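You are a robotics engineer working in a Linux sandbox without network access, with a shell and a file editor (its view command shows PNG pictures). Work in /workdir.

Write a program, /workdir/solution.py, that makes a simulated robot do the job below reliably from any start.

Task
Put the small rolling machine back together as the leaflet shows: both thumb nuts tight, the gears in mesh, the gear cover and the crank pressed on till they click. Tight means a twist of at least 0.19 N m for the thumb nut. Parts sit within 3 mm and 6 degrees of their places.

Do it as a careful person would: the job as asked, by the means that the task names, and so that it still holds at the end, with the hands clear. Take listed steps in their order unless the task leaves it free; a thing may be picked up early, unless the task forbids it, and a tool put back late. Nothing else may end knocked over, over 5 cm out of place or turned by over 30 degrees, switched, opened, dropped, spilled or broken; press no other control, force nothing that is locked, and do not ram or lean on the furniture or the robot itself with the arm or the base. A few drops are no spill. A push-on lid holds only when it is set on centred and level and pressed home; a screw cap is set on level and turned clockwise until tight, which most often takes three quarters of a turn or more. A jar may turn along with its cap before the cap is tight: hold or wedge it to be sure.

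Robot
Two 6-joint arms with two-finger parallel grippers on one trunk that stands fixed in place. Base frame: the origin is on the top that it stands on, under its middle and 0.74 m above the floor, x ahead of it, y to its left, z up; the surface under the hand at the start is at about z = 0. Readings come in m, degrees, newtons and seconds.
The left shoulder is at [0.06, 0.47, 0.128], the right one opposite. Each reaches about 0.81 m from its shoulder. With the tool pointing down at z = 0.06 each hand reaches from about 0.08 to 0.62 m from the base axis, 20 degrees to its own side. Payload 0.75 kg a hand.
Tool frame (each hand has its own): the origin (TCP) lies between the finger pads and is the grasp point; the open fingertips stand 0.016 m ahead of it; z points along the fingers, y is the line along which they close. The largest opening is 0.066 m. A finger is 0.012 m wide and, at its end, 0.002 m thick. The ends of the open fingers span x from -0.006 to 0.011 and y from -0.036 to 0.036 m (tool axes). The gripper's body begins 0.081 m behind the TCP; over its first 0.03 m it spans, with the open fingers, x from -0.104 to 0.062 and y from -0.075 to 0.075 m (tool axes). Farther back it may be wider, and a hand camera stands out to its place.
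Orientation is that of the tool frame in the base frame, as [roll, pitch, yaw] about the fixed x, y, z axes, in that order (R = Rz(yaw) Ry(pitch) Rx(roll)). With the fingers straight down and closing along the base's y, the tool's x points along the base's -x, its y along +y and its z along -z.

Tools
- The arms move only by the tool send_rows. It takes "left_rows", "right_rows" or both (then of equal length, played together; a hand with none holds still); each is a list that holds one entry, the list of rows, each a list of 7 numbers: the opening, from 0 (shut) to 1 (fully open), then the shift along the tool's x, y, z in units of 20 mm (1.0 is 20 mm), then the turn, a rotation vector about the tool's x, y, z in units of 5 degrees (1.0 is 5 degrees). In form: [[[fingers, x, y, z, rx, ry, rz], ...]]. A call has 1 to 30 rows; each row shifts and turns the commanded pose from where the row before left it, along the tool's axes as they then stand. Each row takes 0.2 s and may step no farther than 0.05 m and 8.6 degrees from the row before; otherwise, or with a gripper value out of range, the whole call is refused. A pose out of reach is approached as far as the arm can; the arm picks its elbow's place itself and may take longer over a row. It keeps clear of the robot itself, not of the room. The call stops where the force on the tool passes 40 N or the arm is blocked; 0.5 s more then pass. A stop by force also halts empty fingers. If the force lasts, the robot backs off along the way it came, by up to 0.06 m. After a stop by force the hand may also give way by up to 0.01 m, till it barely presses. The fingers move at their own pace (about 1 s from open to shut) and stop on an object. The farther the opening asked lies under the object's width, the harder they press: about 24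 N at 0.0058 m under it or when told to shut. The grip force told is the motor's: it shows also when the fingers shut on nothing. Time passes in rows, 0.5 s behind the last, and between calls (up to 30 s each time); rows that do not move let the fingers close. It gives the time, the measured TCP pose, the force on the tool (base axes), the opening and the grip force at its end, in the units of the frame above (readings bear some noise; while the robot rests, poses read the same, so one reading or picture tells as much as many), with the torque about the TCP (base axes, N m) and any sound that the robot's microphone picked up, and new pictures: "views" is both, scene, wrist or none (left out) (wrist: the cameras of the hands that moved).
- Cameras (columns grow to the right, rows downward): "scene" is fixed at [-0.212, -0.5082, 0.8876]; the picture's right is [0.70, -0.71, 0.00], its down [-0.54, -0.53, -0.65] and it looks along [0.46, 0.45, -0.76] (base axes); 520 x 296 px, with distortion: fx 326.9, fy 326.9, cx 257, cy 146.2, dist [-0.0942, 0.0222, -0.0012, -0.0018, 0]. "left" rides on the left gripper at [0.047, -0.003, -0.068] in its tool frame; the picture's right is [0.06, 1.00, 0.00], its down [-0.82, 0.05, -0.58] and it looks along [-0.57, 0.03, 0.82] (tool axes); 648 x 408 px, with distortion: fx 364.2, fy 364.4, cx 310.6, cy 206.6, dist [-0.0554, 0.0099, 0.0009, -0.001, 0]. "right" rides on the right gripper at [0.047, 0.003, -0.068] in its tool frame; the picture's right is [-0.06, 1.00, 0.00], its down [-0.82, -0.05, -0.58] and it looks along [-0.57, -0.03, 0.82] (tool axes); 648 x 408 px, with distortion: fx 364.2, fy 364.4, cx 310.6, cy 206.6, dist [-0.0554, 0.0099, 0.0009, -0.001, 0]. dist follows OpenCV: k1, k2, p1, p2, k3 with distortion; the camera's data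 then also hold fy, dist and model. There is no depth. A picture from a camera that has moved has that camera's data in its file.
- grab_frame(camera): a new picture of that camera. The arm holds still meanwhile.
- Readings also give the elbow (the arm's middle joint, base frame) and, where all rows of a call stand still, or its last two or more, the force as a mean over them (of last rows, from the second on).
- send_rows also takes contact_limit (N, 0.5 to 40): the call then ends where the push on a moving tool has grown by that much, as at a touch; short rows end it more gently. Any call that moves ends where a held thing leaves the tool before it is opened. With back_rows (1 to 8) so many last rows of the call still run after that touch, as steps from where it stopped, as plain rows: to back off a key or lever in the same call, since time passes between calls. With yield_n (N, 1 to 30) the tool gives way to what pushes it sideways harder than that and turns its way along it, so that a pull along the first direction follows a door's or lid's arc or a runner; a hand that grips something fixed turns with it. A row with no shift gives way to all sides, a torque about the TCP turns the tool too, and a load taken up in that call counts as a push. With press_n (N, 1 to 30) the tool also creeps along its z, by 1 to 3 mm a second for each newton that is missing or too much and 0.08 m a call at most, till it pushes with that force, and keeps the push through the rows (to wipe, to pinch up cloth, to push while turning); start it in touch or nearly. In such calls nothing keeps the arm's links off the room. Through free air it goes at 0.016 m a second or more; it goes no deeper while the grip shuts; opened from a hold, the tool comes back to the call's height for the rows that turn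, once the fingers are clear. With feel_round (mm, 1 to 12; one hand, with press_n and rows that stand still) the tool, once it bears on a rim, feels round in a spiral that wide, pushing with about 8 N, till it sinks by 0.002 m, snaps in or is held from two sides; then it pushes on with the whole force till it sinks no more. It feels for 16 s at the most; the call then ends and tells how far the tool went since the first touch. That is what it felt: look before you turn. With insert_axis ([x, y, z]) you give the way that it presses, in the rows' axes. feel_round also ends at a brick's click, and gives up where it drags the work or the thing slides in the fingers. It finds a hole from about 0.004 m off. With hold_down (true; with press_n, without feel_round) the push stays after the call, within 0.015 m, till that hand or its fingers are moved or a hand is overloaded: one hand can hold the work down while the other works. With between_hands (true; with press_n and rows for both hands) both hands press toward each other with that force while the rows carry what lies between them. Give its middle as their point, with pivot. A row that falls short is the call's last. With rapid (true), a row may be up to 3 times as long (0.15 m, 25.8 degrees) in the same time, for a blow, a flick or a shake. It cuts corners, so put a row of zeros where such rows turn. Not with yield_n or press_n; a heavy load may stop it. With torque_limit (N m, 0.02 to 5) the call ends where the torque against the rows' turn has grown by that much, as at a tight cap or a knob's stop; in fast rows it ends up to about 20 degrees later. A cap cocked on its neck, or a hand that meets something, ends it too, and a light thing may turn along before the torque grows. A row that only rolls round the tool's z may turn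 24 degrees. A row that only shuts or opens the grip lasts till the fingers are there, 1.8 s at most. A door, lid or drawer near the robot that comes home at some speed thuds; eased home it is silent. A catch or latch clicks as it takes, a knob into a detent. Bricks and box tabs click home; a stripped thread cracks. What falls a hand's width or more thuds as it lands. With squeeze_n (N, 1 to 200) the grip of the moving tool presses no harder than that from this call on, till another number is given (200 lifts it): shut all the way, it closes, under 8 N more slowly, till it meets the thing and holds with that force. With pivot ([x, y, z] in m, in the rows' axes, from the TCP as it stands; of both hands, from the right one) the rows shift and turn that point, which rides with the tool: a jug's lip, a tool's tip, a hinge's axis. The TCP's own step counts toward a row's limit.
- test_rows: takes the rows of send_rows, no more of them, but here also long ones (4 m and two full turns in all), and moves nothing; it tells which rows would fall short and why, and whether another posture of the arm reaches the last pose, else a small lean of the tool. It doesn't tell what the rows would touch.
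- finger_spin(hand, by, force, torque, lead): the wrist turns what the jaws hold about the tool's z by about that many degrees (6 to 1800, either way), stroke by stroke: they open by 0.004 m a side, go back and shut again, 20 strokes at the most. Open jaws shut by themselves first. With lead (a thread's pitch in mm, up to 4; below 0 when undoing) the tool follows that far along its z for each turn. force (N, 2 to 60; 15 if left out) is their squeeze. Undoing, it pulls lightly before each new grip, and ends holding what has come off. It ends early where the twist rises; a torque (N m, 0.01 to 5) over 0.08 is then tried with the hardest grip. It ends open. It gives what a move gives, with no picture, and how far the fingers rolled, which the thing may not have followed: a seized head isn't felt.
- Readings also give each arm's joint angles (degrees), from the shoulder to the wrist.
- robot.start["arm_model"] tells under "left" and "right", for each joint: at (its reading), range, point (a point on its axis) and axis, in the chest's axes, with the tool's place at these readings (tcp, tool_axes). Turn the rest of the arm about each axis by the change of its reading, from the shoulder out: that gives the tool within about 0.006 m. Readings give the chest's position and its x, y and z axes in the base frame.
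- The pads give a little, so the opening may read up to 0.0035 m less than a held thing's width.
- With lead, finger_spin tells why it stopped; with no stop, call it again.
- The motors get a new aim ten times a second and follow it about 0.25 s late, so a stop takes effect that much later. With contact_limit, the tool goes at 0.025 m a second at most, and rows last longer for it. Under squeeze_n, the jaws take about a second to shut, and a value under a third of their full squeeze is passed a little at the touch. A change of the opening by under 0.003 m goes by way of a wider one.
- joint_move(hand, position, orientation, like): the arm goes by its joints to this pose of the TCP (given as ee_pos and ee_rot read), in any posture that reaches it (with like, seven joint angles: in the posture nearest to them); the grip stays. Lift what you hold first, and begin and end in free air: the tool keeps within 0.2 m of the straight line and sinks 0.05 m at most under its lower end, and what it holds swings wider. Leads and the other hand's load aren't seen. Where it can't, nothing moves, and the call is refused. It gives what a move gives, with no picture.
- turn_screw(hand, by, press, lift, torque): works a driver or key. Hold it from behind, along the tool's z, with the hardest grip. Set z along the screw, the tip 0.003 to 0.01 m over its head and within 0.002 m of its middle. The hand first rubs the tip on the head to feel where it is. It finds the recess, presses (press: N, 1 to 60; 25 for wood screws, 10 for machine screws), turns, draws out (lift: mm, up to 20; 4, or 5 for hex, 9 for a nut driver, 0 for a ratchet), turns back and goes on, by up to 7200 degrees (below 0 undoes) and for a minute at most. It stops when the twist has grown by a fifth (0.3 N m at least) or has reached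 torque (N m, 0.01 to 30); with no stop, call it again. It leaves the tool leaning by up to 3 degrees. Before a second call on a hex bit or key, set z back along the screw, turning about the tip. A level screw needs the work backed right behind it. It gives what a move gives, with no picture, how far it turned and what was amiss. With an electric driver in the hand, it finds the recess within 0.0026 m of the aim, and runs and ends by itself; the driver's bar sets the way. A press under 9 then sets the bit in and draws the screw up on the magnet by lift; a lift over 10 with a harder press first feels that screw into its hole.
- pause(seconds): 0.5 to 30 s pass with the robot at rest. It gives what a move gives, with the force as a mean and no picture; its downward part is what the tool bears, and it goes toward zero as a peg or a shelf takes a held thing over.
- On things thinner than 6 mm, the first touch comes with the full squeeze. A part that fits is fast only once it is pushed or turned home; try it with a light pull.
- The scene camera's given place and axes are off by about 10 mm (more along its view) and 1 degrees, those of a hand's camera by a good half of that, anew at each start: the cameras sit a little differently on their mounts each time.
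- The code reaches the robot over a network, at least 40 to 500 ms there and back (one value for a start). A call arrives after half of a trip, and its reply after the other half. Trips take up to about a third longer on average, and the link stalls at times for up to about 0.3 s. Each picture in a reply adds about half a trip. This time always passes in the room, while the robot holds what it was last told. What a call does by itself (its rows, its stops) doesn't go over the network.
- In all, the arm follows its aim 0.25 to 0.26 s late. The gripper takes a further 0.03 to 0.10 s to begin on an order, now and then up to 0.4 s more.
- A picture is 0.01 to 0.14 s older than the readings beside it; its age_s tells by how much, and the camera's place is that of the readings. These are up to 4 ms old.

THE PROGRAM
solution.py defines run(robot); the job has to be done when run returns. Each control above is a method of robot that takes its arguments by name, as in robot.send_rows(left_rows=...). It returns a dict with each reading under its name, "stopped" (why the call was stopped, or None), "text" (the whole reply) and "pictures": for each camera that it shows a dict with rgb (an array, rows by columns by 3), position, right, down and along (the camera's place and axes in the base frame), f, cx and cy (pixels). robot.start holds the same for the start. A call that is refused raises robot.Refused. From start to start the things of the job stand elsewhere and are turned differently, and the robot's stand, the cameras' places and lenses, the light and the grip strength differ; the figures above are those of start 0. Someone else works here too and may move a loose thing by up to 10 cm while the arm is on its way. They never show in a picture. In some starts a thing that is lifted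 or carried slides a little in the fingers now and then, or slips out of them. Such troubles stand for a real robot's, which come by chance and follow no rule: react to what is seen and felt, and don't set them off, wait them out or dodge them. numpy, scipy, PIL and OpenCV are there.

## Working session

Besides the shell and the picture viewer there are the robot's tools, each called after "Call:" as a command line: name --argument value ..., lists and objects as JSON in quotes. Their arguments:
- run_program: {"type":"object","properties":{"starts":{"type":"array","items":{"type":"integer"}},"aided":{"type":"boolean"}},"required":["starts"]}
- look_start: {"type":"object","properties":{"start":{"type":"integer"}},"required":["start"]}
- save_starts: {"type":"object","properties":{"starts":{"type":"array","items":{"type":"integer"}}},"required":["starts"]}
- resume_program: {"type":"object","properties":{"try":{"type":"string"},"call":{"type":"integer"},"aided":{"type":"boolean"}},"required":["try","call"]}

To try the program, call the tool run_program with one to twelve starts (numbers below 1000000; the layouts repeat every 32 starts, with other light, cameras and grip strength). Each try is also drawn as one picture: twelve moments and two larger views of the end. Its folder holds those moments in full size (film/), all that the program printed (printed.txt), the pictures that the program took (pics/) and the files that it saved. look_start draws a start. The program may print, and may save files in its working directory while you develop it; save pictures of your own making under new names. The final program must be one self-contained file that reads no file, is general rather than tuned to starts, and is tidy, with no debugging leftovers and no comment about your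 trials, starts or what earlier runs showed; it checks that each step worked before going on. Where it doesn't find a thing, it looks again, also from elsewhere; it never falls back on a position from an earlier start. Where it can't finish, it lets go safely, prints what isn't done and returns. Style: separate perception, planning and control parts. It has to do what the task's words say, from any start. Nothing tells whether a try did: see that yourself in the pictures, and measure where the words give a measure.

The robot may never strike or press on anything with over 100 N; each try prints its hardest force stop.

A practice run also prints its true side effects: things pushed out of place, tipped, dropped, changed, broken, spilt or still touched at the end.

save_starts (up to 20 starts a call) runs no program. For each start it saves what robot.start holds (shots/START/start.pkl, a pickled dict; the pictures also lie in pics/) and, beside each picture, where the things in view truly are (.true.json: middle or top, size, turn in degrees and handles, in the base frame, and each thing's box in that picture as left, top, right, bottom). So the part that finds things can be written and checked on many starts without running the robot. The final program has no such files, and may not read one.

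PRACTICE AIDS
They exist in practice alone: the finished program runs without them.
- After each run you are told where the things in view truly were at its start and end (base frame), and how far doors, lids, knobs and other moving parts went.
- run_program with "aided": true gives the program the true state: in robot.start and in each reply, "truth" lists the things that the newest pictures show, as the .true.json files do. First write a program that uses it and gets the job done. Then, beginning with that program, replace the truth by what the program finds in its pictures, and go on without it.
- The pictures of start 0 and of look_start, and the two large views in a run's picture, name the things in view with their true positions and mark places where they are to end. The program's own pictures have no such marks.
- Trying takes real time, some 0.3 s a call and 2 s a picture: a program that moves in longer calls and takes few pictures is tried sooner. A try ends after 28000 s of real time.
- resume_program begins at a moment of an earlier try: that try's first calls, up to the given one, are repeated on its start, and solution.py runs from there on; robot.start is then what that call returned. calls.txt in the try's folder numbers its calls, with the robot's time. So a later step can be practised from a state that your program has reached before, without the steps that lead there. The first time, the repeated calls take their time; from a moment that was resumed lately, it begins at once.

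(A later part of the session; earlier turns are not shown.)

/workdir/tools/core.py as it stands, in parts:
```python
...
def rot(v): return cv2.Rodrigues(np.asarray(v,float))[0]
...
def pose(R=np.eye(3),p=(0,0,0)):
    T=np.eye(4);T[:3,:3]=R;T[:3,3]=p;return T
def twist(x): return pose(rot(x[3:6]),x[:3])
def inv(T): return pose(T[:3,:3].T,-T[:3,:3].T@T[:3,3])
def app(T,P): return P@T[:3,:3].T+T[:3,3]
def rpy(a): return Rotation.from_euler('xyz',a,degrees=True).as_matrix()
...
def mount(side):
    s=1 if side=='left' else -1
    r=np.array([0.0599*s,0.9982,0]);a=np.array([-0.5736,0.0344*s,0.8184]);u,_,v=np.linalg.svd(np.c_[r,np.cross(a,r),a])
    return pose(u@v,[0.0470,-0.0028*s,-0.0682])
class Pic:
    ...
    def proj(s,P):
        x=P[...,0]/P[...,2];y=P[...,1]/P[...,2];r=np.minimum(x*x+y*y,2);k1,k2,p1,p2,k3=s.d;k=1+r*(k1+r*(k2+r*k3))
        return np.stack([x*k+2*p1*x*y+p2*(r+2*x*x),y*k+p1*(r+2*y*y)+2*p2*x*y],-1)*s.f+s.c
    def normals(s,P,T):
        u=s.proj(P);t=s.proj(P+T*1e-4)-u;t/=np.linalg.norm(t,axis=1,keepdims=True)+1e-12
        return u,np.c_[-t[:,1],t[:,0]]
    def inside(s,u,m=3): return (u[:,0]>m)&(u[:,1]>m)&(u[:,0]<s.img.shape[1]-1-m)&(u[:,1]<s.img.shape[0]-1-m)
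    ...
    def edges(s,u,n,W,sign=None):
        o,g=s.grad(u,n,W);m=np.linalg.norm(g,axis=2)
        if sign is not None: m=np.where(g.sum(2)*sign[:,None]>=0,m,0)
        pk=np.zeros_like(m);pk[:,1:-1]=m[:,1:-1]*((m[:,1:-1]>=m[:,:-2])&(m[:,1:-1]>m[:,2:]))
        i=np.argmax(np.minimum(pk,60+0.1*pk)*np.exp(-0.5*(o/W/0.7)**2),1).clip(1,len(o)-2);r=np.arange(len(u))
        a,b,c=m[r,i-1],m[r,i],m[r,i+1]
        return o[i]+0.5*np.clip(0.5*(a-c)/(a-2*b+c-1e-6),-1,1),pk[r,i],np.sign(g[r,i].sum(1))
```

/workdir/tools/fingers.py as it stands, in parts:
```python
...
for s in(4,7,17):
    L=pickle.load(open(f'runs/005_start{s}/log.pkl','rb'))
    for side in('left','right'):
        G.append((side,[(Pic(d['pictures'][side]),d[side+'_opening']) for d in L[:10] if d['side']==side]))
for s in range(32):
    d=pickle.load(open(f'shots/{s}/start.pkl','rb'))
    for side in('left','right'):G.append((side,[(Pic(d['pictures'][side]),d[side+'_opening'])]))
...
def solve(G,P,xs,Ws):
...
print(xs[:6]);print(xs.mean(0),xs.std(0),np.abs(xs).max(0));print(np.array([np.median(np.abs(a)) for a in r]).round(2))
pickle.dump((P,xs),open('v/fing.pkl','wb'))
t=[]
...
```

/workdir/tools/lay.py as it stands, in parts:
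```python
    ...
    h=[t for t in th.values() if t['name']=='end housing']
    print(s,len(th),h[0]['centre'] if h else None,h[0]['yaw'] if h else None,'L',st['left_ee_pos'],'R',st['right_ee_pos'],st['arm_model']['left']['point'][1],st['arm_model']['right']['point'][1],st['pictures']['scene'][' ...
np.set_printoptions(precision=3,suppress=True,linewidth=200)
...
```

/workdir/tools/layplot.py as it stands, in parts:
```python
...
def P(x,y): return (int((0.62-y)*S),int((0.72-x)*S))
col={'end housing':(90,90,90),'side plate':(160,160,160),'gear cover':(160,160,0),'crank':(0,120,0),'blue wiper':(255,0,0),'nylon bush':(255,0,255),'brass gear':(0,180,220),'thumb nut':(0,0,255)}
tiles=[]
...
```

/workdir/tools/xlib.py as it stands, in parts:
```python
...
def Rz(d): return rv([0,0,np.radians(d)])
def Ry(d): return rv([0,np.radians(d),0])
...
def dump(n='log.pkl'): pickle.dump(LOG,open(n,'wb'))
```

View /workdir/v/a.png

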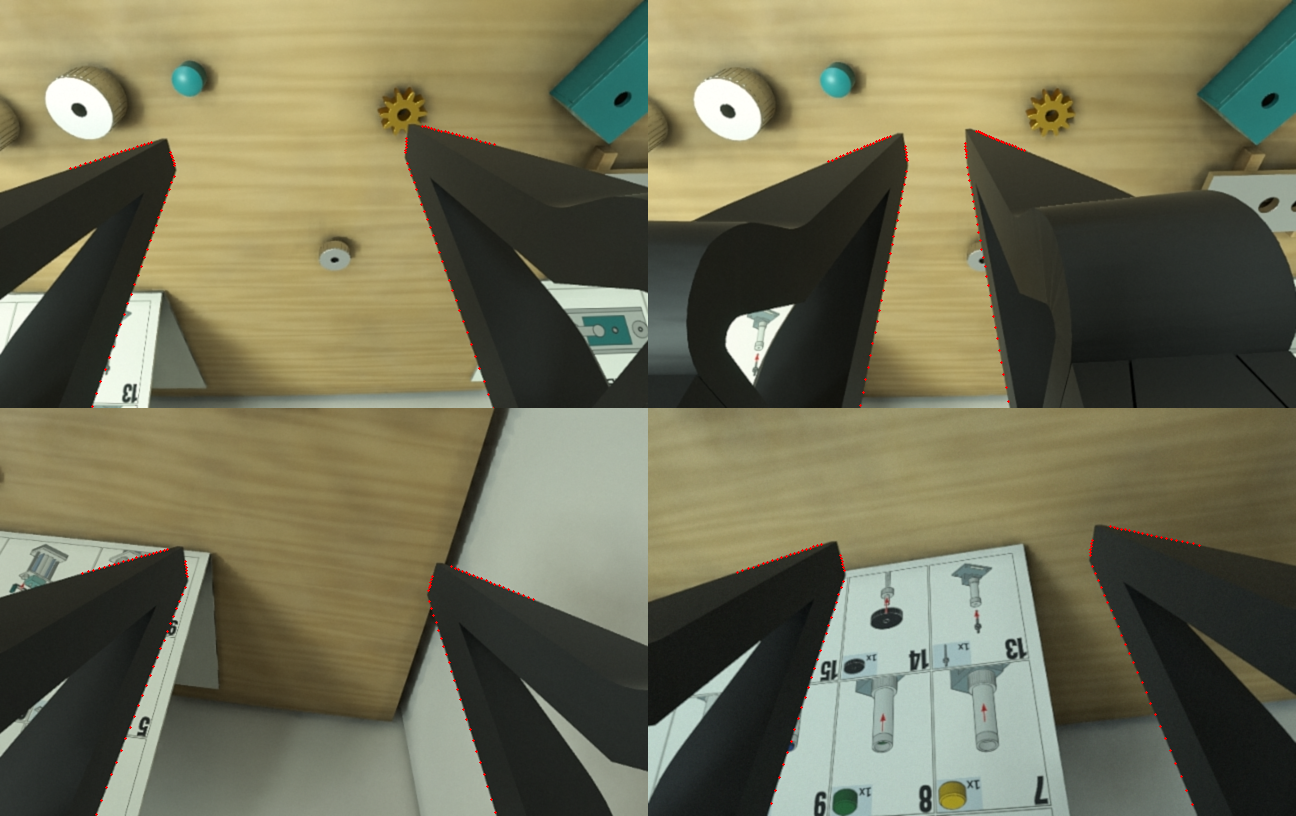

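```bash
cd /workdir
cat > tools/hous.py <<'E'
import sys;sys.path.insert(0,'tools')
from core import *
_,XS=pickle.load(open('v/fing.pkl','rb'))
U=np.array([1e-3]*3+[.01745]*3)
def circ(x,r,z,n):
    a=np.arange(n)*2*np.pi/n;return np.c_[x+r*np.cos(a),r*np.sin(a),np.full(n,z)],np.c_[-np.sin(a),np.cos(a),0*a]
def rect(x,hx,hy,z,nx,ny):
    c=np.array([[x-hx,-hy,z],[x+hx,-hy,z],[x+hx,hy,z],[x-hx,hy,z]]);P=[];T=[]
    for i in range(4):
        a,b=c[i],c[(i+1)%4];n=(nx,ny)[i%2];P.append(a+(b-a)*((np.arange(n)+1)/(n+1))[:,None]);T.append(np.tile((b-a)/np.linalg.norm(b-a),(n,1)))
    return np.vstack(P),np.vstack(T)
names='h rodx rodr holex r1 r2 slotx sx sy hx hy topr'.split()
G0=np.array([24,52,3,13,6.3,4.5,33,3.5,10.5,66,33,2.5])
def model(g,eye):
    h,a,r,b,r1,r2,c,sx,sy,hx,hy,tr=g*1e-3
    parts=[rect(0,hx,hy,h,20,10),circ(b,r1,h,16),circ(-b,r2,h,12),rect(c,sx,sy,h,1,5),rect(-c,sx,sy,h,1,5)]
    for x in(a,-a):
        d=eye[:2]-[x,0];L=np.linalg.norm(d);d/=L;al=np.arccos(min(r/L,1));z=np.linspace(h+.008,.138,14)
        for s in(1,-1):
            e=d*np.cos(al)+s*np.sin(al)*np.array([-d[1],d[0]]);parts.append((np.c_[np.tile([x,0]+r*e,(14,1)),z],np.tile([0,0,1.],(14,1))))
        parts.append(circ(x,tr,.156,10))
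    return np.vstack([p[0] for p in parts]),np.vstack([p[1] for p in parts]),np.concatenate([[i]*len(p[0]) for i,p in enumerate(parts)])
def fmask(pic,C,op):
    m=np.zeros(pic.img.shape[:2],np.uint8)
    for s in(1,-1):
        P=(np.array([[19.5,25.3,-38],[8.92,2.13,15],[8.7,0,16],[-1.2,0,16],[-25.4,6.7,-50]])*1e-3+[0,op/2,0])*[1,s,1];u=pic.proj(app(inv(C),P))
        cv2.fillPoly(m,[np.vstack([u,[[324+s*900,600],[324+s*900,u[0,1]]]]).astype(np.int32)],1)
    return cv2.dilate(m,np.ones((9,9)))
V=[]
for k,s in enumerate((4,7,17)):
    L=pickle.load(open(f'runs/005_start{s}/log.pkl','rb'));C=mount('left')@twist(XS[2*k]*U)
    t=[t for d in L for t in d['truth'] if t['name']=='end housing'][0];H=pose(rot([0,0,np.radians(t['yaw'])]),[*t['centre'][:2],0])
    for d in L[16:]:
        pic=Pic(d['pictures']['left']);E=pose(rpy(d['left_ee_rot']),d['left_ee_pos']);V.append(dict(s=s,pic=pic,C=C,E=E,H=H,q=d['left_joint angles'],m=fmask(pic,C,.066),T=inv(E@C)@H,F=d['left_contact_force']))
def vis(v,u):
    i=u.round().astype(int).clip(0,[647,407]);return v['pic'].inside(u)&(v['m'][i[:,1],i[:,0]]==0)
g=G0.copy()
for v in V:
    pic=v['pic'];X,T,I=model(g,inv(v['T'])[:3,3]);k=I<5;X=X[k];T=T[k];I=I[k]
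    lg=np.log(cv2.GaussianBlur(pic.img.sum(2),(0,0),1.5)+30);gx=cv2.Sobel(lg,-1,1,0);gy=cv2.Sobel(lg,-1,0,1);best=(-1,)
    for yaw in np.radians([-6,-3,0,3,6]):
      for dz in(-.015,0,.015):
        T0=v['T']@twist([0,0,dz,0,0,yaw]);u,n=pic.normals(app(T0,X),T@T0[:3,:3].T);a=np.arange(-60,61,2);D=np.stack(np.meshgrid(a,a),-1).reshape(-1,2)
        W=(u[None]+D[:,None]).round().astype(int).clip(0,[647,407]);e=gx[W[...,1],W[...,0]]*n[:,0]+gy[W[...,1],W[...,0]]*n[:,1]
        sc=(np.where(I==0,np.abs(e).clip(0,.5),e.clip(-1,1))*(v['m'][W[...,1],W[...,0]]==0)).sum(1)
        if sc.max()>best[0]:best=(sc.max(),T0,D[sc.argmax()])
    v['T']=twist([0,0,0,-best[2][1]/400,best[2][0]/400,0])@best[1]
for W,free in((10,0),(6,0),(5,1),(4,1),(3,1),(2,1),(2,1)):
    ng=len(g);Hs=np.zeros((ng,ng));bs=np.zeros(ng);R=[];II=[]
    for v in V:
        pic=v['pic'];eye=inv(v['T'])[:3,3];X,T,I=model(g,eye);u,n=pic.normals(app(v['T'],X),T@v['T'][:3,:3].T);d,m,_=pic.edges(u,n,W);ok=vis(v,u)&(m>10);e=u+n*d[:,None]
        f=lambda z:((pic.proj(app(v['T']@twist(z[:6]*U),model(g+z[6:],eye)[0]))-e)*n).sum(1)[ok]
        z=np.zeros(6+ng);J=np.array([(f(e_)-f(z))/1e-3 for e_ in np.eye(6+ng)*1e-3]).T;r0=f(z);x=np.zeros(6)
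        for it in range(6):
            r=r0+J[:,:6]@x;w=1/(1+(r/(W/5))**2);A=J.T@(J*w[:,None]);A[:6,:6]+=np.eye(6)*1e-2;b=J.T@(w*r0);x=-np.linalg.solve(A[:6,:6],b[:6])
        v['T']=v['T']@twist(x*U);v['cov']=np.linalg.inv(A[:6,:6]);v['res']=np.median(np.abs(r));v['n']=ok.sum()
        if v['res']<W/4:
            K=A[6:,:6]@v['cov'];Hs+=A[6:,6:]-K@A[:6,6:];bs+=b[6:]-K@b[:6];R.append(r);II.append(I[ok])
    if free:
        pw=np.full(ng,.1);pw[9]=1e6;g=g-np.linalg.solve(Hs+np.diag(pw),bs+pw*(g-G0))
    R=np.concatenate(R);II=np.concatenate(II);print(W,len(R),dict(zip(names,g.round(2).tolist())),np.array([np.median(np.abs(R[II==i])) for i in range(11)]).round(2))
print(np.array([v['res'] for v in V]).round(2))
t=[]
for v in V[3::16]:
    im=cv2.resize(v['pic'].rgb[:,:,::-1],None,fx=2,fy=2);X,_,_=model(g,inv(v['T'])[:3,3]);u=v['pic'].proj(app(v['T'],X))
    for p in u[vis(v,u)]:cv2.circle(im,tuple((p*2+.5).round().astype(int)),1,(0,0,255),-1)
    t.append(im[:420,330:930])
cv2.imwrite('v/a.png',np.vstack([np.hstack(t[:3]),np.hstack(t[3:])]))
pickle.dump([{k:x for k,x in v.items() if k not in('pic','m')} for v in V],open('v/hous.pkl','wb'))
E
python3 tools/hous.py
```

```text
10 16551 {'h': 24.0, 'rodx': 52.0, 'rodr': 3.0, 'holex': 13.0, 'r1': 6.3, 'r2': 4.5, 'slotx': 33.0, 'sx': 3.5, 'sy': 10.5, 'hx': 66.0, 'hy': 33.0, 'topr': 2.5} [0.31 0.32 0.71 0.94 1.   0.84 0.9  2.17 1.77 1.67 2.65]
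6 16425 {'h': 24.0, 'rodx': 52.0, 'rodr': 3.0, 'holex': 13.0, 'r1': 6.3, 'r2': 4.5, 'slotx': 33.0, 'sx': 3.5, 'sy': 10.5, 'hx': 66.0, 'hy': 33.0, 'topr': 2.5} [0.26 0.32 0.68 0.97 1.1  0.64 0.68 1.56 0.91 1.26 1.32]
5 16378 {'h': 27.18, 'rodx': 53.04, 'rodr': 2.83, 'holex': 12.98, 'r1': 6.09, 'r2': 4.06, 'slotx': 32.0, 'sx': 3.04, 'sy': 10.14, 'hx': 66.0, 'hy': 32.99, 'topr': 2.56} [0.24 0.32 0.68 0.98 1.11 0.62 0.63 1.4  0.81 1.12 1.09]
4 16111 {'h': 27.2, 'rodx': 53.37, 'rodr': 2.81, 'holex': 12.97, 'r1': 6.07, 'r2': 4.01, 'slotx': 31.93, 'sx': 3.02, 'sy': 10.09, 'hx': 66.0, 'hy': 32.99, 'topr': 2.57} [0.21 0.19 0.21 0.18 0.22 0.29 0.27 1.09 0.33 0.56 0.94]
3 15945 {'h': 27.28, 'rodx': 53.54, 'rodr': 2.82, 'holex': 12.97, 'r1': 6.07, 'r2': 4.01, 'slotx': 31.92, 'sx': 3.02, 'sy': 10.08, 'hx': 66.0, 'hy': 32.99, 'topr': 2.6} [0.17 0.19 0.21 0.15 0.14 0.23 0.2  0.88 0.27 0.45 0.74]
2 15583 {'h': 27.25, 'rodx': 53.61, 'rodr': 2.83, 'holex': 12.97, 'r1': 6.08, 'r2': 4.02, 'slotx': 31.92, 'sx': 3.02, 'sy': 10.09, 'hx': 66.0, 'hy': 32.99, 'topr': 2.62} [0.15 0.19 0.21 0.15 0.12 0.21 0.17 0.63 0.25 0.39 0.5 ]
2 15629 {'h': 27.22, 'rodx': 53.65, 'rodr': 2.84, 'holex': 12.97, 'r1': 6.08, 'r2': 4.02, 'slotx': 31.92, 'sx': 3.02, 'sy': 10.09, 'hx': 66.0, 'hy': 32.99, 'topr': 2.64} [0.14 0.19 0.21 0.15 0.12 0.2  0.17 0.58 0.23 0.37 0.5 ]
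[0.23 0.19 0.3  0.26 0.25 0.17 0.24 0.21 0.29 0.27 0.28 0.24 0.19 0.28 0.19 0.23 0.15 0.24 0.22 0.2  0.29 0.28 0.26 0.25 0.29 0.33 0.25 0.3  0.32 0.23 0.26 0.25 0.15 0.18 0.16 0.18 0.18 0.16 0.18
 0.1  0.15 0.21 0.24 0.19 0.15 0.16 0.19 0.18 0.22 0.21 0.21 0.17 0.2  0.14 0.14 0.14 0.15 0.12 0.16 0.14 0.16 0.1  0.17 0.14 0.13 0.16 0.13 0.16 0.17 0.15 0.14 0.13 0.16 0.14 0.15 0.2  0.14 0.16
 0.14 0.16 0.15 0.22 0.12 0.15 0.16 0.12 0.15 0.14 0.13 0.12 0.14 0.18 0.15 0.11 0.16 0.13]
```

View /workdir/v/a.png

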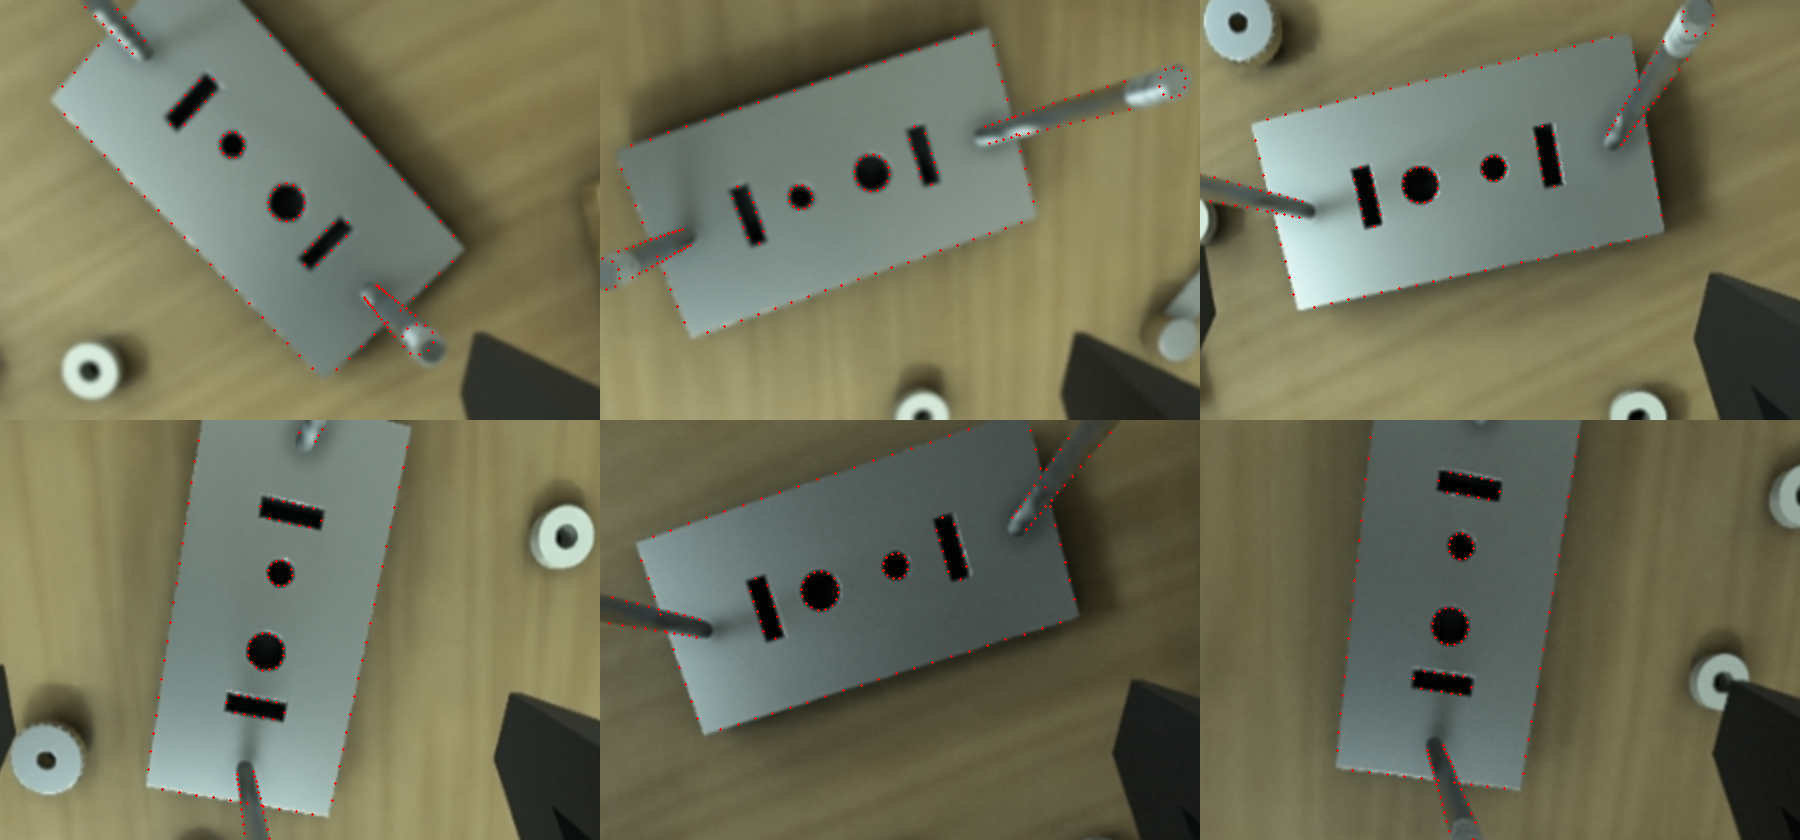

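```bash
cd /workdir; LIN=1 python3 tools/hous.py >/dev/null 2>&1; sed -i "s/    for i,v in enumerate(W):/    for v in W:v['Q']=np.radians(np.delete(v['q'],2))\n    for i,v in enumerate(W):/" tools/kin.py; python3 tools/kin.py
```

```text
4 raw [-1.6 -7.3  0.2 -0.7 -2.9 -1.4] [1.2 1.2 2.  0.4 0.4 0.5]
   off [0.52 0.27 0.36 0.14 0.25 0.07] | [ 1.82  0.08  0.11 -2.29 -2.15 -0.95] [ 0.    0.    0.    0.    0.    0.   -1.52]
   off+sag [0.49 0.29 0.39 0.14 0.17 0.09] | [ 1.81 -0.29  0.63 -2.31 -2.07 -0.96] [-0.    0.03 -0.11  0.78  0.28 -0.  ] [ 0.    0.    0.    0.    0.    0.   -0.87]
   off+sag+back [0.41 0.29 0.37 0.13 0.16 0.08] | [ 1.8  -0.3   0.57 -2.31 -2.06 -0.95] [-0.    0.03 -0.1   0.84  0.35 -0.  ] [ 0.01 -0.01 -0.02  0.03  0.    0.02] [ 0.    0.    0.    0.    0.    0.   -0.83]
   off+sag+mount [0.4  0.22 0.34 0.05 0.12 0.09] | [ 1.82 -0.24  0.59 -2.35 -2.07 -0.56] [ 0.    0.03 -0.1   0.11 -0.16 -0.  ] [-0.1   0.03 -0.41  0.17 -0.22  0.01 -0.84]
   all [0.41 0.21 0.29 0.05 0.12 0.08] | [ 1.82 -0.3   0.32 -2.35 -2.06 -0.55] [-0.    0.04 -0.02  0.14 -0.21  0.  ] [ 0.01 -0.03 -0.03  0.01 -0.02  0.02] [-0.09  0.02 -0.4   0.18 -0.22  0.01 -0.8 ]
7 raw [-0.3 -0.9  0.8  0.1 -0.4 -4.9] [0.5 0.9 0.4 0.9 1.  0.2]
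   off [0.42 0.51 0.3  0.17 0.12 0.1 ] | [ 0.36  0.15 -0.17 -0.53 -0.03 -4.96] [ 0.  0.  0.  0.  0.  0. -1.]
   off+sag [0.41 0.5  0.29 0.18 0.1  0.1 ] | [ 0.36 -0.03 -1.   -0.53 -0.01 -4.96] [ 0.    0.03  0.24  0.38 -0.08  0.  ] [ 0.    0.    0.    0.    0.    0.   -0.94]
   off+sag+back [0.45 0.46 0.24 0.18 0.11 0.09] | [ 0.35 -0.1  -1.24 -0.53  0.   -4.93] [-0.    0.04  0.31  0.45 -0.15  0.  ] [ 0.02 -0.02 -0.02  0.04 -0.02 -0.01] [ 0.    0.    0.    0.    0.    0.   -0.86]
   off+sag+mount [0.35 0.38 0.27 0.17 0.09 0.08] | [ 0.38  0.02 -0.84 -0.57  0.02 -4.7 ] [ 0.    0.03  0.19 -0.2  -0.44 -0.  ] [-0.16 -0.19 -0.7   0.12 -0.16  0.04 -0.27]
   all [0.39 0.42 0.25 0.17 0.09 0.08] | [ 0.37 -0.07 -1.08 -0.57  0.03 -4.66] [ 0.    0.04  0.26 -0.17 -0.48  0.  ] [ 0.03 -0.03 -0.03  0.02 -0.02 -0.  ] [-0.26 -0.2  -0.47  0.13 -0.15  0.04 -0.4 ]
17 raw [-0.7 -2.4  1.1 -0.2 -1.1  2.3] [0.6 1.2 0.8 0.6 0.4 0.2]
   off [0.42 0.52 0.25 0.18 0.13 0.08] | [ 0.69  0.05  0.03 -0.8  -0.79  2.15] [ 0.    0.    0.    0.    0.    0.   -1.74]
   off+sag [0.33 0.5  0.26 0.2  0.06 0.07] | [ 0.68 -0.2   0.49 -0.8  -0.79  2.17] [-0.    0.02 -0.1   0.49  0.08  0.  ] [ 0.    0.    0.    0.    0.    0.   -1.59]
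   off+sag+back [0.36 0.48 0.24 0.2  0.07 0.06] | [ 0.68 -0.27  0.33 -0.8  -0.78  2.19] [-0.    0.04 -0.05  0.52  0.03  0.  ] [ 0.01 -0.02  0.    0.02  0.   -0.01] [ 0.    0.    0.    0.    0.    0.   -1.53]
   off+sag+mount [0.31 0.48 0.23 0.14 0.08 0.07] | [ 0.7  -0.14  0.63 -0.83 -0.79  2.46] [ 0.    0.02 -0.14  0.03 -0.22 -0.  ] [ 0.08  0.   -0.99  0.16 -0.12 -0.04 -0.73]
   all [0.28 0.46 0.21 0.14 0.08 0.06] | [ 0.69 -0.23  0.31 -0.83 -0.79  2.46] [-0.    0.04 -0.05  0.02 -0.3   0.  ] [ 0.01 -0.02 -0.    0.   -0.   -0.01] [ 0.05 -0.01 -0.86  0.16 -0.13 -0.03 -0.86]
```

```bash
cd /workdir
python3 - <<'E'
import sys;sys.path.insert(0,'tools')
from core import *
t=[]
for s in(0,12,26,9,30,22):
    d=pickle.load(open(f'shots/{s}/start.pkl','rb'));p=Pic(d['pictures']['scene']);im=cv2.resize(p.rgb[:,:,::-1],None,fx=1.2,fy=1.2)
    for y,c in((.55,(0,0,255)),(.65,(0,255,0))):
        for z in(0,-.74):
            for u in p.proj(app(inv(p.T),np.c_[np.arange(-.4,.85,.05),np.full(25,y),np.full(25,z)])):cv2.circle(im,tuple((u*1.2).round().astype(int)),1,c,-1)
    cv2.putText(im,str(s),(5,20),0,.7,(0,255,255),2);t.append(im)
cv2.imwrite('v/a.png',np.vstack([np.hstack(t[:3]),np.hstack(t[3:])]))
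E
```

```text
(no output)
```

View /workdir/v/a.png

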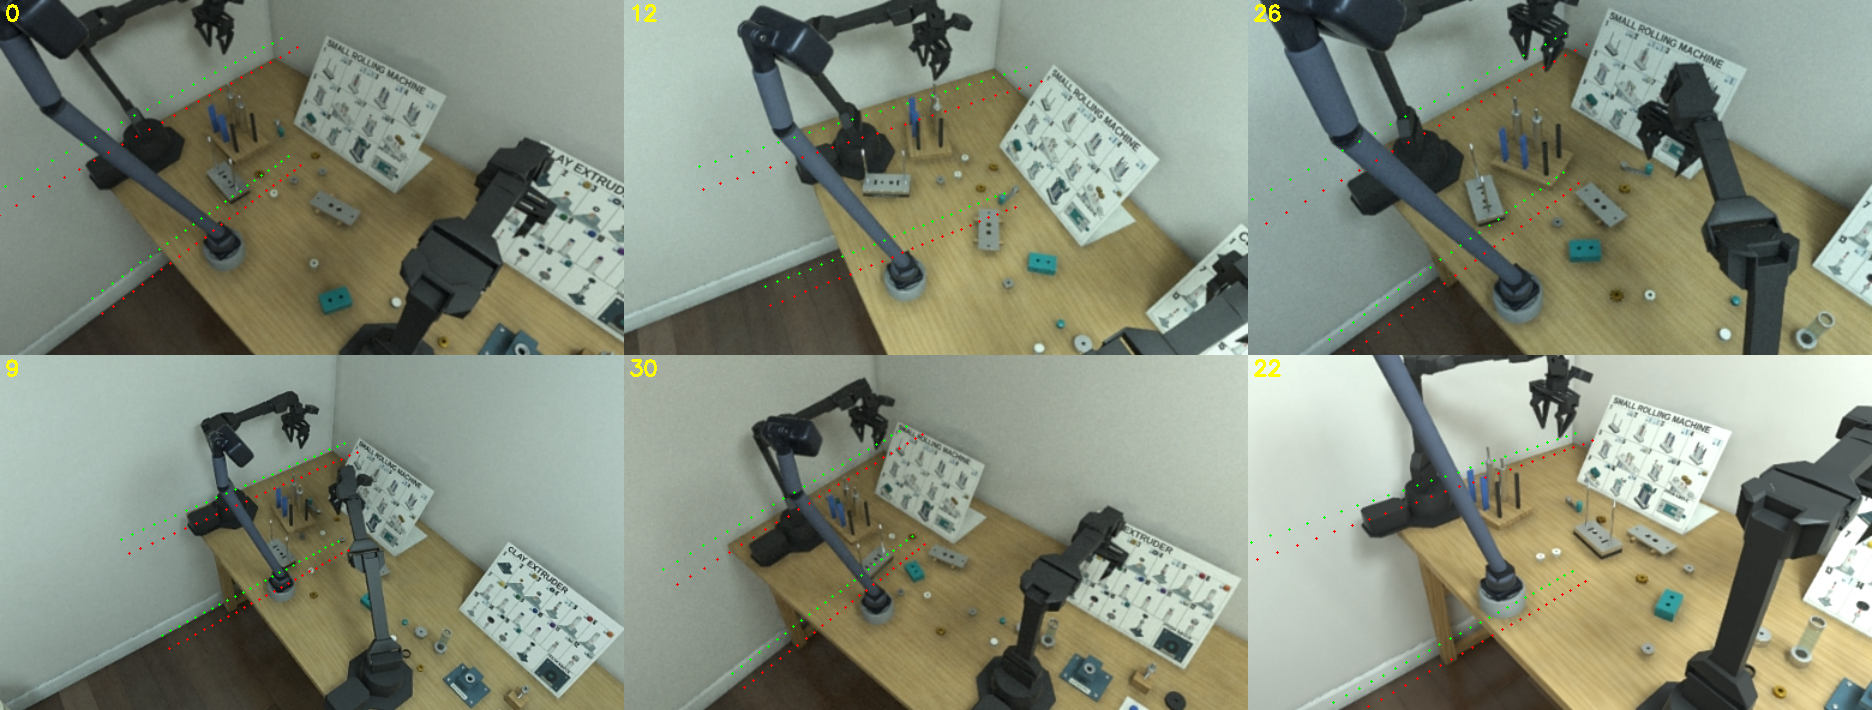

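```bash
cd /workdir; cat > src/a_base.py <<'E'
"""Put the small rolling machine together.

The file has four parts: geometry and the models of robot and kit, perception,
planning, and control with the steps of the leaflet.  Lengths are in metres,
angles in radians, and poses are 4 x 4 matrices.
"""
import itertools
from dataclasses import dataclass

import cv2
import numpy as np
from scipy.spatial.transform import Rotation

MM = 1e-3
DEG = np.pi / 180
X, Y, Z = np.eye(3)


class Trouble(Exception):
    """A step did not work out."""


# ---------------------------------------------------------------------------
# Geometry
# ---------------------------------------------------------------------------

def rot(vector):
    return cv2.Rodrigues(np.asarray(vector, float))[0]


def rotvec(R):
    return Rotation.from_matrix(R).as_rotvec()


def pose(R=np.eye(3), p=(0, 0, 0)):
    T = np.eye(4)
    T[:3, :3] = R
    T[:3, 3] = p
    return T


def shift(x=0.0, y=0.0, z=0.0):
    return pose(p=(x, y, z))


def upright(p, yaw=0.0):
    return pose(rot(yaw * Z), p)


def twist(x):
    return pose(rot(x[3:6]), x[:3])


def inv(T):
    return pose(T[:3, :3].T, -T[:3, :3].T @ T[:3, 3])


def apply(T, points):
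    return np.asarray(points) @ T[:3, :3].T + T[:3, 3]


def norm(v):
    return np.linalg.norm(v, axis=-1)


def unit(v):
    return v / (norm(v)[..., None] + 1e-12)


def wrap(angle, period=2 * np.pi):
    return (angle + period / 2) % period - period / 2


def yaw_of(T):
    return np.arctan2(T[1, 0] - T[0, 1], T[0, 0] + T[1, 1])


def lean_of(T):
    return np.arccos(np.clip(T[2, 2], -1, 1))


def blend(A, B, t):
    """The pose a fraction t of the way from A to B."""
    R = A[:3, :3] @ rot(t * rotvec(A[:3, :3].T @ B[:3, :3]))
    return pose(R, A[:3, 3] + t * (B[:3, 3] - A[:3, 3]))


def sigmas(*values):
    """Three lengths in mm and three angles in degrees, as a twist."""
    return np.array(values, float) * np.repeat([MM, DEG], 3)


# ---------------------------------------------------------------------------
# The arm's kinematics
# ---------------------------------------------------------------------------

class Chain:
    """One arm: the pose that its joints read, and the pose that it truly has."""

    ELBOW = np.array([0.0594, 0.0, 0.3])
    FOREARM = 0.3
    HAND = 0.1995
    LOW = np.array([-150, -70, 24, -120, 12, -168]) * DEG
    HIGH = np.array([150, 66, 168, 120, 121, 168]) * DEG

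    def __init__(self, side, shoulder):
        self.sign = 1 if side == "left" else -1
        self.shoulder = np.array(shoulder, float)
        self.offsets = np.zeros(6)
        self.sag = np.zeros(3)

    def links(self, q):
        """The tool's pose, and the axis of each joint with a point on it."""
        s = self.sign
        waist = rot(-s * q[0] * Z)
        upper = waist @ rot(q[1] * Y)
        fore = upper @ rot(q[2] * Y)
        roll = fore @ rot(-s * q[3] * Z)
        hand = roll @ rot(q[4] * Y) @ rot(-s * q[5] * Z)
        elbow = self.shoulder + upper @ self.ELBOW
        wrist = elbow + self.FOREARM * fore[:, 2]
        axes = np.array([-s * Z, waist[:, 1], waist[:, 1], -s * fore[:, 2], roll[:, 1], -s * hand[:, 2]])
        points = np.array([self.shoulder, self.shoulder, elbow, wrist, wrist, wrist])
        return pose(hand, wrist + self.HAND * hand[:, 2]), axes, points

    def forward(self, q):
        return self.links(q)[0]

    def inverse(self, T):
        """Joints for a pose, elbow up and wrist bent down; None beyond the arm's length."""
        s = self.sign
        w = T[:3, 3] - self.HAND * T[:3, 2] - self.shoulder
        upper, far = norm(self.ELBOW), norm(w)
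        if not 0.05 < far < upper + self.FOREARM:
            return None
        knee = np.arctan2(self.ELBOW[0], self.ELBOW[2])
        inner = np.arccos((upper ** 2 + far ** 2 - self.FOREARM ** 2) / (2 * upper * far))
        bend = np.arccos((far ** 2 - upper ** 2 - self.FOREARM ** 2) / (2 * upper * self.FOREARM))
        heading = np.arctan2(w[1], w[0])
        lift = np.arctan2(norm(w[:2]), w[2]) - inner - knee
        M = (rot(heading * Z) @ rot((lift + bend + knee) * Y)).T @ T[:3, :3]
        return np.array([-s * heading, lift, bend + knee, -s * np.arctan2(M[1, 2], M[0, 2]),
                         np.arccos(np.clip(M[2, 2], -1, 1)), -s * np.arctan2(M[2, 1], -M[2, 0])])

    def jacobian(self, q, point=None):
        T, axes, points = self.links(q)
        point = T[:3, 3] if point is None else point
        return np.vstack([np.cross(axes, point - points).T, axes.T])

    def slack(self, q, offsets=None, sag=None):
        """How far each joint truly stands from its reading."""
        slack = np.array(self.offsets if offsets is None else offsets)
        sag = self.sag if sag is None else sag
        upper, fore = np.sin(q[1] + 0.2), np.sin(q[1] + q[2])
        hand = fore * np.cos(q[4]) + np.cos(q[1] + q[2]) * np.sin(q[4]) * np.cos(q[3])
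        slack[[1, 2, 4]] += sag * [upper + 0.6 * fore, fore - 1, hand]
        return slack

    def true_pose(self, q):
        return self.forward(q + self.slack(q))

    def joints_for(self, T):
        """The readings at which the tool truly has this pose; None if out of reach."""
        true = self.inverse(T)
        if true is None:
            return None
        q = true - self.slack(true - self.offsets)
        return q if np.all(q > self.LOW) and np.all(q < self.HIGH) else None
E
python3 - <<'E'
import sys,re;sys.path.insert(0,'src')
from a_base import *
import pickle
np.set_printoptions(precision=3,suppress=True,linewidth=200)
ch=Chain('left',[.06,.47,.128])
q=np.array([.5,.1,1.3,.3,1.4,-2]);print(ch.inverse(ch.forward(q)))
L=pickle.load(open('runs/005_start17/log.pkl','rb'))[16:-1]
Q=[];C=[];TQ=[]
for d in L:
    T=pose(Rotation.from_euler('xyz',d['left_ee_rot'],degrees=True).as_matrix(),d['left_ee_pos'])
    q=ch.inverse(T);Q.append(q);C.append(ch.inverse(pose(d['cmd'][1],d['cmd'][0])));TQ.append(ch.jacobian(q).T@np.r_[d['left_contact_force'],d['left_wrist_torque']])
Q=np.array(Q)/DEG;C=np.array(C)/DEG;TQ=np.array(TQ);E=(Q-C)[1:];D=np.sign(np.diff(C,axis=0));TQ=TQ[1:]
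print('q-reading',(Q-np.array([np.delete(d['left_joint angles'],2) for d in L])).mean(0),(Q-np.array([np.delete(d['left_joint angles'],2) for d in L])).std(0))
for j in range(6):
    p,m=D[:,j]>0,D[:,j]<0
    print(j,'up %.2f+-%.2f dn %.2f+-%.2f'%(np.median(E[p,j]),E[p,j].std(),np.median(E[m,j]),E[m,j].std()),'tau %.2f %.2f'%(np.median(TQ[p,j]),np.median(TQ[m,j])),'K Nm/rad',np.polyfit(E[:,j]*DEG,TQ[:,j],1),np.corrcoef(E[:,j],TQ[:,j])[0,1].round(2))
E
```

```text
[ 0.5  0.1  1.3  0.3  1.4 -2. ]
q-reading [ 0.011  0.009  0.018  0.004 -0.051  0.055] [0.036 0.049 0.073 0.058 0.072 0.046]
0 up -0.13+-0.16 dn 0.40+-0.16 tau -0.00 0.15 K Nm/rad [13.129  0.037] 0.39
1 up -0.16+-0.20 dn 0.80+-0.15 tau 0.17 -0.03 K Nm/rad [-8.07   0.097] -0.22
2 up -0.32+-0.28 dn 0.61+-0.35 tau -0.78 0.90 K Nm/rad [64.174 -0.01 ] 0.73
3 up -0.52+-0.13 dn -0.40+-0.10 tau 0.01 0.04 K Nm/rad [-2.516 -0.015] -0.06
4 up 0.00+-0.22 dn 0.11+-0.20 tau 0.53 -0.34 K Nm/rad [-35.891   0.17 ] -0.29
5 up -0.12+-0.19 dn 0.35+-0.22 tau -0.01 0.02 K Nm/rad [ 3.464 -0.002] 0.58
```

```bash
cd /workdir; cat src/a_base.py > solution.py; cat >> solution.py <<'E'
import pickle
LOG=[]
class Arm:
    def __init__(s,robot,side):
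        s.r=robot;s.side=side;s.ch=Chain(side,[.06,.47 if side=='left' else -.47,.128]);s.take(robot.start);s.c=s.q.copy();s.g=1.;s.tag=''
    def take(s,d):
        s.d=d;s.T=pose(Rotation.from_euler('xyz',d[s.side+'_ee_rot'],degrees=True).as_matrix(),d[s.side+'_ee_pos']);s.q=s.ch.inverse(s.T)
    def play(s,qs,**kw):
        rows=[];A=s.ch.forward(s.c)
        for q in qs:
            B=s.ch.forward(q);D=inv(A)@B;A=B;rows.append([s.g,*map(float,D[:3,3]/.02),*map(float,rotvec(D[:3,:3])/DEG/5)])
        s.take(s.r.send_rows(**{s.side+'_rows':[rows]},**kw));s.c=np.array(qs[-1])
        LOG.append(dict(tag=s.tag,c=s.c,q=s.q,F=s.d[s.side+'_contact_force'],M=s.d[s.side+'_wrist_torque'],t=s.d['clock'],stop=s.d['stopped']))
    def to(s,q,**kw):
        n=int(np.abs(q-s.c).max()/(4*DEG))+1;s.play([s.c+(q-s.c)*(i+1)/n for i in range(n)],**kw)
def run(robot):
    L=Arm(robot,'left');rng=np.random.default_rng(1)
    DOWN=np.diag([-1.,1,-1])
    for p in ([0.3,0.3,0.25],[0.3,0.07,0.2]):
        T=pose(rot(-.7*Z)@DOWN,p);q0=L.ch.inverse(T);L.tag='go';L.to(q0)
        L.tag='stairs'
        for k in list(range(1,7))+list(range(5,-7,-1))+list(range(-5,4)):L.play([q0+k*.2*DEG])
        L.tag='big'
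        for k in range(8):L.to(q0+rng.choice([-1,1],6)*3*DEG);L.to(q0);L.play([q0]*3)
        L.tag='dither'
        for k in range(8):
            L.to(q0+rng.choice([-1,1],6)*3*DEG)
            L.play([q0]*2+[q0+a*(-1)**i*DEG*np.array([.6,.8,.8,.5,.5,.6]) for i,a in enumerate(np.linspace(1.1,.2,10)) for _ in range(2)]+[q0])
    pickle.dump(LOG,open('log.pkl','wb'))
E
```

```text
(no output)
```

Call:
run_program --starts '[0,9]'

```text
start 0: the program crashed; ended at 38 s after 41 calls; force stops 0; side effects: none; picture: runs/006_start0/film.png
truly, at the start (base frame, m): end housing middle [0.145, 0.175, 0.078], turned 84.0 degrees; long roller middle [0.32, 0.36, 0.093], turned -96.0 degrees; short roller middle [0.314, 0.301, 0.085], turned -96.0 degrees; side plate middle [0.29, -0.109, 0.015], turned -80.0 degrees; blue wiper middle [0.25, 0.367, 0.066], turned -96.0 degrees; spacer tube middle [0.308, 0.241, 0.075], turned -96.0 degrees; nylon bush middle [0.212, 0.051, 0.007], turned -7.0 degrees; brass gear middle [0.234, 0.14, 0.005], turned -57.0 degrees; blue wiper middle [0.244, 0.307, 0.066], turned -96.0 degrees; spacer tube middle [0.238, 0.248, 0.075], turned -96.0 degrees; nylon bush middle [0.132, -0.183, 0.007], turned 45.0 degrees; brass gear middle [0.404, 0.074, 0.005], turned 48.0 degrees; thumb nut middle [0.283, 0.043, 0.009], turned -78.0 degrees; thumb nut middle [0.364, 0.006, 0.009], turned -44.0 degrees; gear cover middle [0.096, -0.286, 0.013], turned -27.0 degrees; crank middle [0.407, 0.241, 0.018], turned -120.0 degrees
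truly, at the end (base frame, m): end housing middle [0.145, 0.175, 0.078], turned 84.0 degrees; long roller middle [0.32, 0.36, 0.093], turned -96.0 degrees; short roller middle [0.314, 0.301, 0.085], turned -96.0 degrees; side plate middle [0.29, -0.109, 0.015], turned -80.0 degrees; blue wiper middle [0.25, 0.367, 0.066], turned -96.0 degrees; spacer tube middle [0.308, 0.241, 0.075], turned -96.0 degrees; nylon bush middle [0.212, 0.051, 0.007], turned -7.0 degrees; brass gear middle [0.234, 0.14, 0.005], turned -57.0 degrees; blue wiper middle [0.244, 0.307, 0.066], turned -96.0 degrees; spacer tube middle [0.238, 0.248, 0.075], turned -96.0 degrees; nylon bush middle [0.132, -0.183, 0.007], turned 45.0 degrees; brass gear middle [0.404, 0.074, 0.005], turned 48.0 degrees; thumb nut middle [0.283, 0.043, 0.009], turned -78.0 degrees; thumb nut middle [0.364, 0.006, 0.009], turned -44.0 degrees; gear cover middle [0.096, -0.286, 0.013], turned -27.0 degrees; crank middle [0.407, 0.241, 0.018], turned -120.0 degrees
Traceback (most recent call last):
  File "solution.py", line 192, in run
    for k in range(8):L.to(q0+rng.choice([-1,1],6)*3*DEG);L.to(q0);L.play([q0]*3)
                      ~~~~^^^^^^^^^^^^^^^^^^^^^^^^^^^^^^^
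  File "solution.py", line 183, in to
    n=int(np.abs(q-s.c).max()/(4*DEG))+1;s.play([s.c+(q-s.c)*(i+1)/n for i in range(n)],**kw)
                                         ~~~~~~^^^^^^^^^^^^^^^^^^^^^^^^^^^^^^^^^^^^^^^^^^^^^^
  File "solution.py", line 180, in play
    s.take(s.r.send_rows(**{s.side+'_rows':[rows]},**kw));s.c=np.array(qs[-1])
           ~~~~~~~~~~~~~^^^^^^^^^^^^^^^^^^^^^^^^^^^^^^^^
Refused: row 1 steps farther than a row can; nothing moved

start 9: the program crashed; ended at 41 s after 41 calls; force stops 0; side effects: none; picture: runs/006_start9/film.png
truly, at the start (base frame, m): end housing middle [0.088, 0.144, 0.078], turned -91.0 degrees; long roller middle [0.297, 0.351, 0.093], turned -99.0 degrees; short roller middle [0.288, 0.292, 0.085], turned -99.0 degrees; side plate middle [0.363, -0.108, 0.015], turned -102.0 degrees; blue wiper middle [0.228, 0.362, 0.066], turned -99.0 degrees; spacer tube middle [0.279, 0.233, 0.075], turned -99.0 degrees; brass gear middle [0.081, -0.087, 0.005], turned -137.0 degrees; blue wiper middle [0.219, 0.303, 0.066], turned -99.0 degrees; spacer tube middle [0.209, 0.243, 0.075], turned -99.0 degrees; nylon bush middle [0.294, 0.139, 0.007], turned 48.0 degrees; brass gear middle [0.396, 0.175, 0.005], turned 95.0 degrees; thumb nut middle [0.335, 0.065, 0.009], turned 97.0 degrees; thumb nut middle [0.211, 0.168, 0.009], turned 163.0 degrees; gear cover middle [0.225, -0.238, 0.013], turned 95.0 degrees; crank middle [0.357, 0.282, 0.018], turned 88.0 degrees; pine rest middle [0.363, -0.108, 0.006], turned -102.0 degrees
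truly, at the end (base frame, m): end housing middle [0.088, 0.144, 0.078], turned -91.0 degrees; long roller middle [0.297, 0.351, 0.093], turned -99.0 degrees; short roller middle [0.288, 0.292, 0.085], turned -99.0 degrees; side plate middle [0.363, -0.108, 0.015], turned -102.0 degrees; blue wiper middle [0.228, 0.362, 0.066], turned -99.0 degrees; spacer tube middle [0.279, 0.233, 0.075], turned -99.0 degrees; brass gear middle [0.081, -0.087, 0.005], turned -137.0 degrees; blue wiper middle [0.219, 0.303, 0.066], turned -99.0 degrees; spacer tube middle [0.209, 0.243, 0.075], turned -99.0 degrees; nylon bush middle [0.294, 0.139, 0.007], turned 48.0 degrees; brass gear middle [0.396, 0.175, 0.005], turned 95.0 degrees; thumb nut middle [0.335, 0.065, 0.009], turned 97.0 degrees; thumb nut middle [0.211, 0.168, 0.009], turned 163.0 degrees; gear cover middle [0.225, -0.238, 0.013], turned 95.0 degrees; crank middle [0.357, 0.282, 0.018], turned 88.0 degrees; pine parts block middle [0.253, 0.297, 0.02], turned -99.0 degrees
Traceback (most recent call last):
  File "solution.py", line 192, in run
    for k in range(8):L.to(q0+rng.choice([-1,1],6)*3*DEG);L.to(q0);L.play([q0]*3)
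                      ~~~~^^^^^^^^^^^^^^^^^^^^^^^^^^^^^^^
  File "solution.py", line 183, in to
    n=int(np.abs(q-s.c).max()/(4*DEG))+1;s.play([s.c+(q-s.c)*(i+1)/n for i in range(n)],**kw)
                                         ~~~~~~^^^^^^^^^^^^^^^^^^^^^^^^^^^^^^^^^^^^^^^^^^^^^^
  File "solution.py", line 180, in play
    s.take(s.r.send_rows(**{s.side+'_rows':[rows]},**kw));s.c=np.array(qs[-1])
           ~~~~~~~~~~~~~^^^^^^^^^^^^^^^^^^^^^^^^^^^^^^^^
Refused: row 1 steps farther than a row can; nothing moved
```

```bash
cd /workdir; sed -i 's/max()\/(4\*DEG))+1/max()\/(1.6*DEG))+1/; s/s.play(\[s.c+(q-s.c)\*(i+1)\/n for i in range(n)\],\*\*kw)/qs=[s.c+(q-s.c)*(i+1)\/n for i in range(n)];[s.play(qs[i:i+30],**kw) for i in range(0,n,30)]/' solution.py
```

```text
(no output)
```

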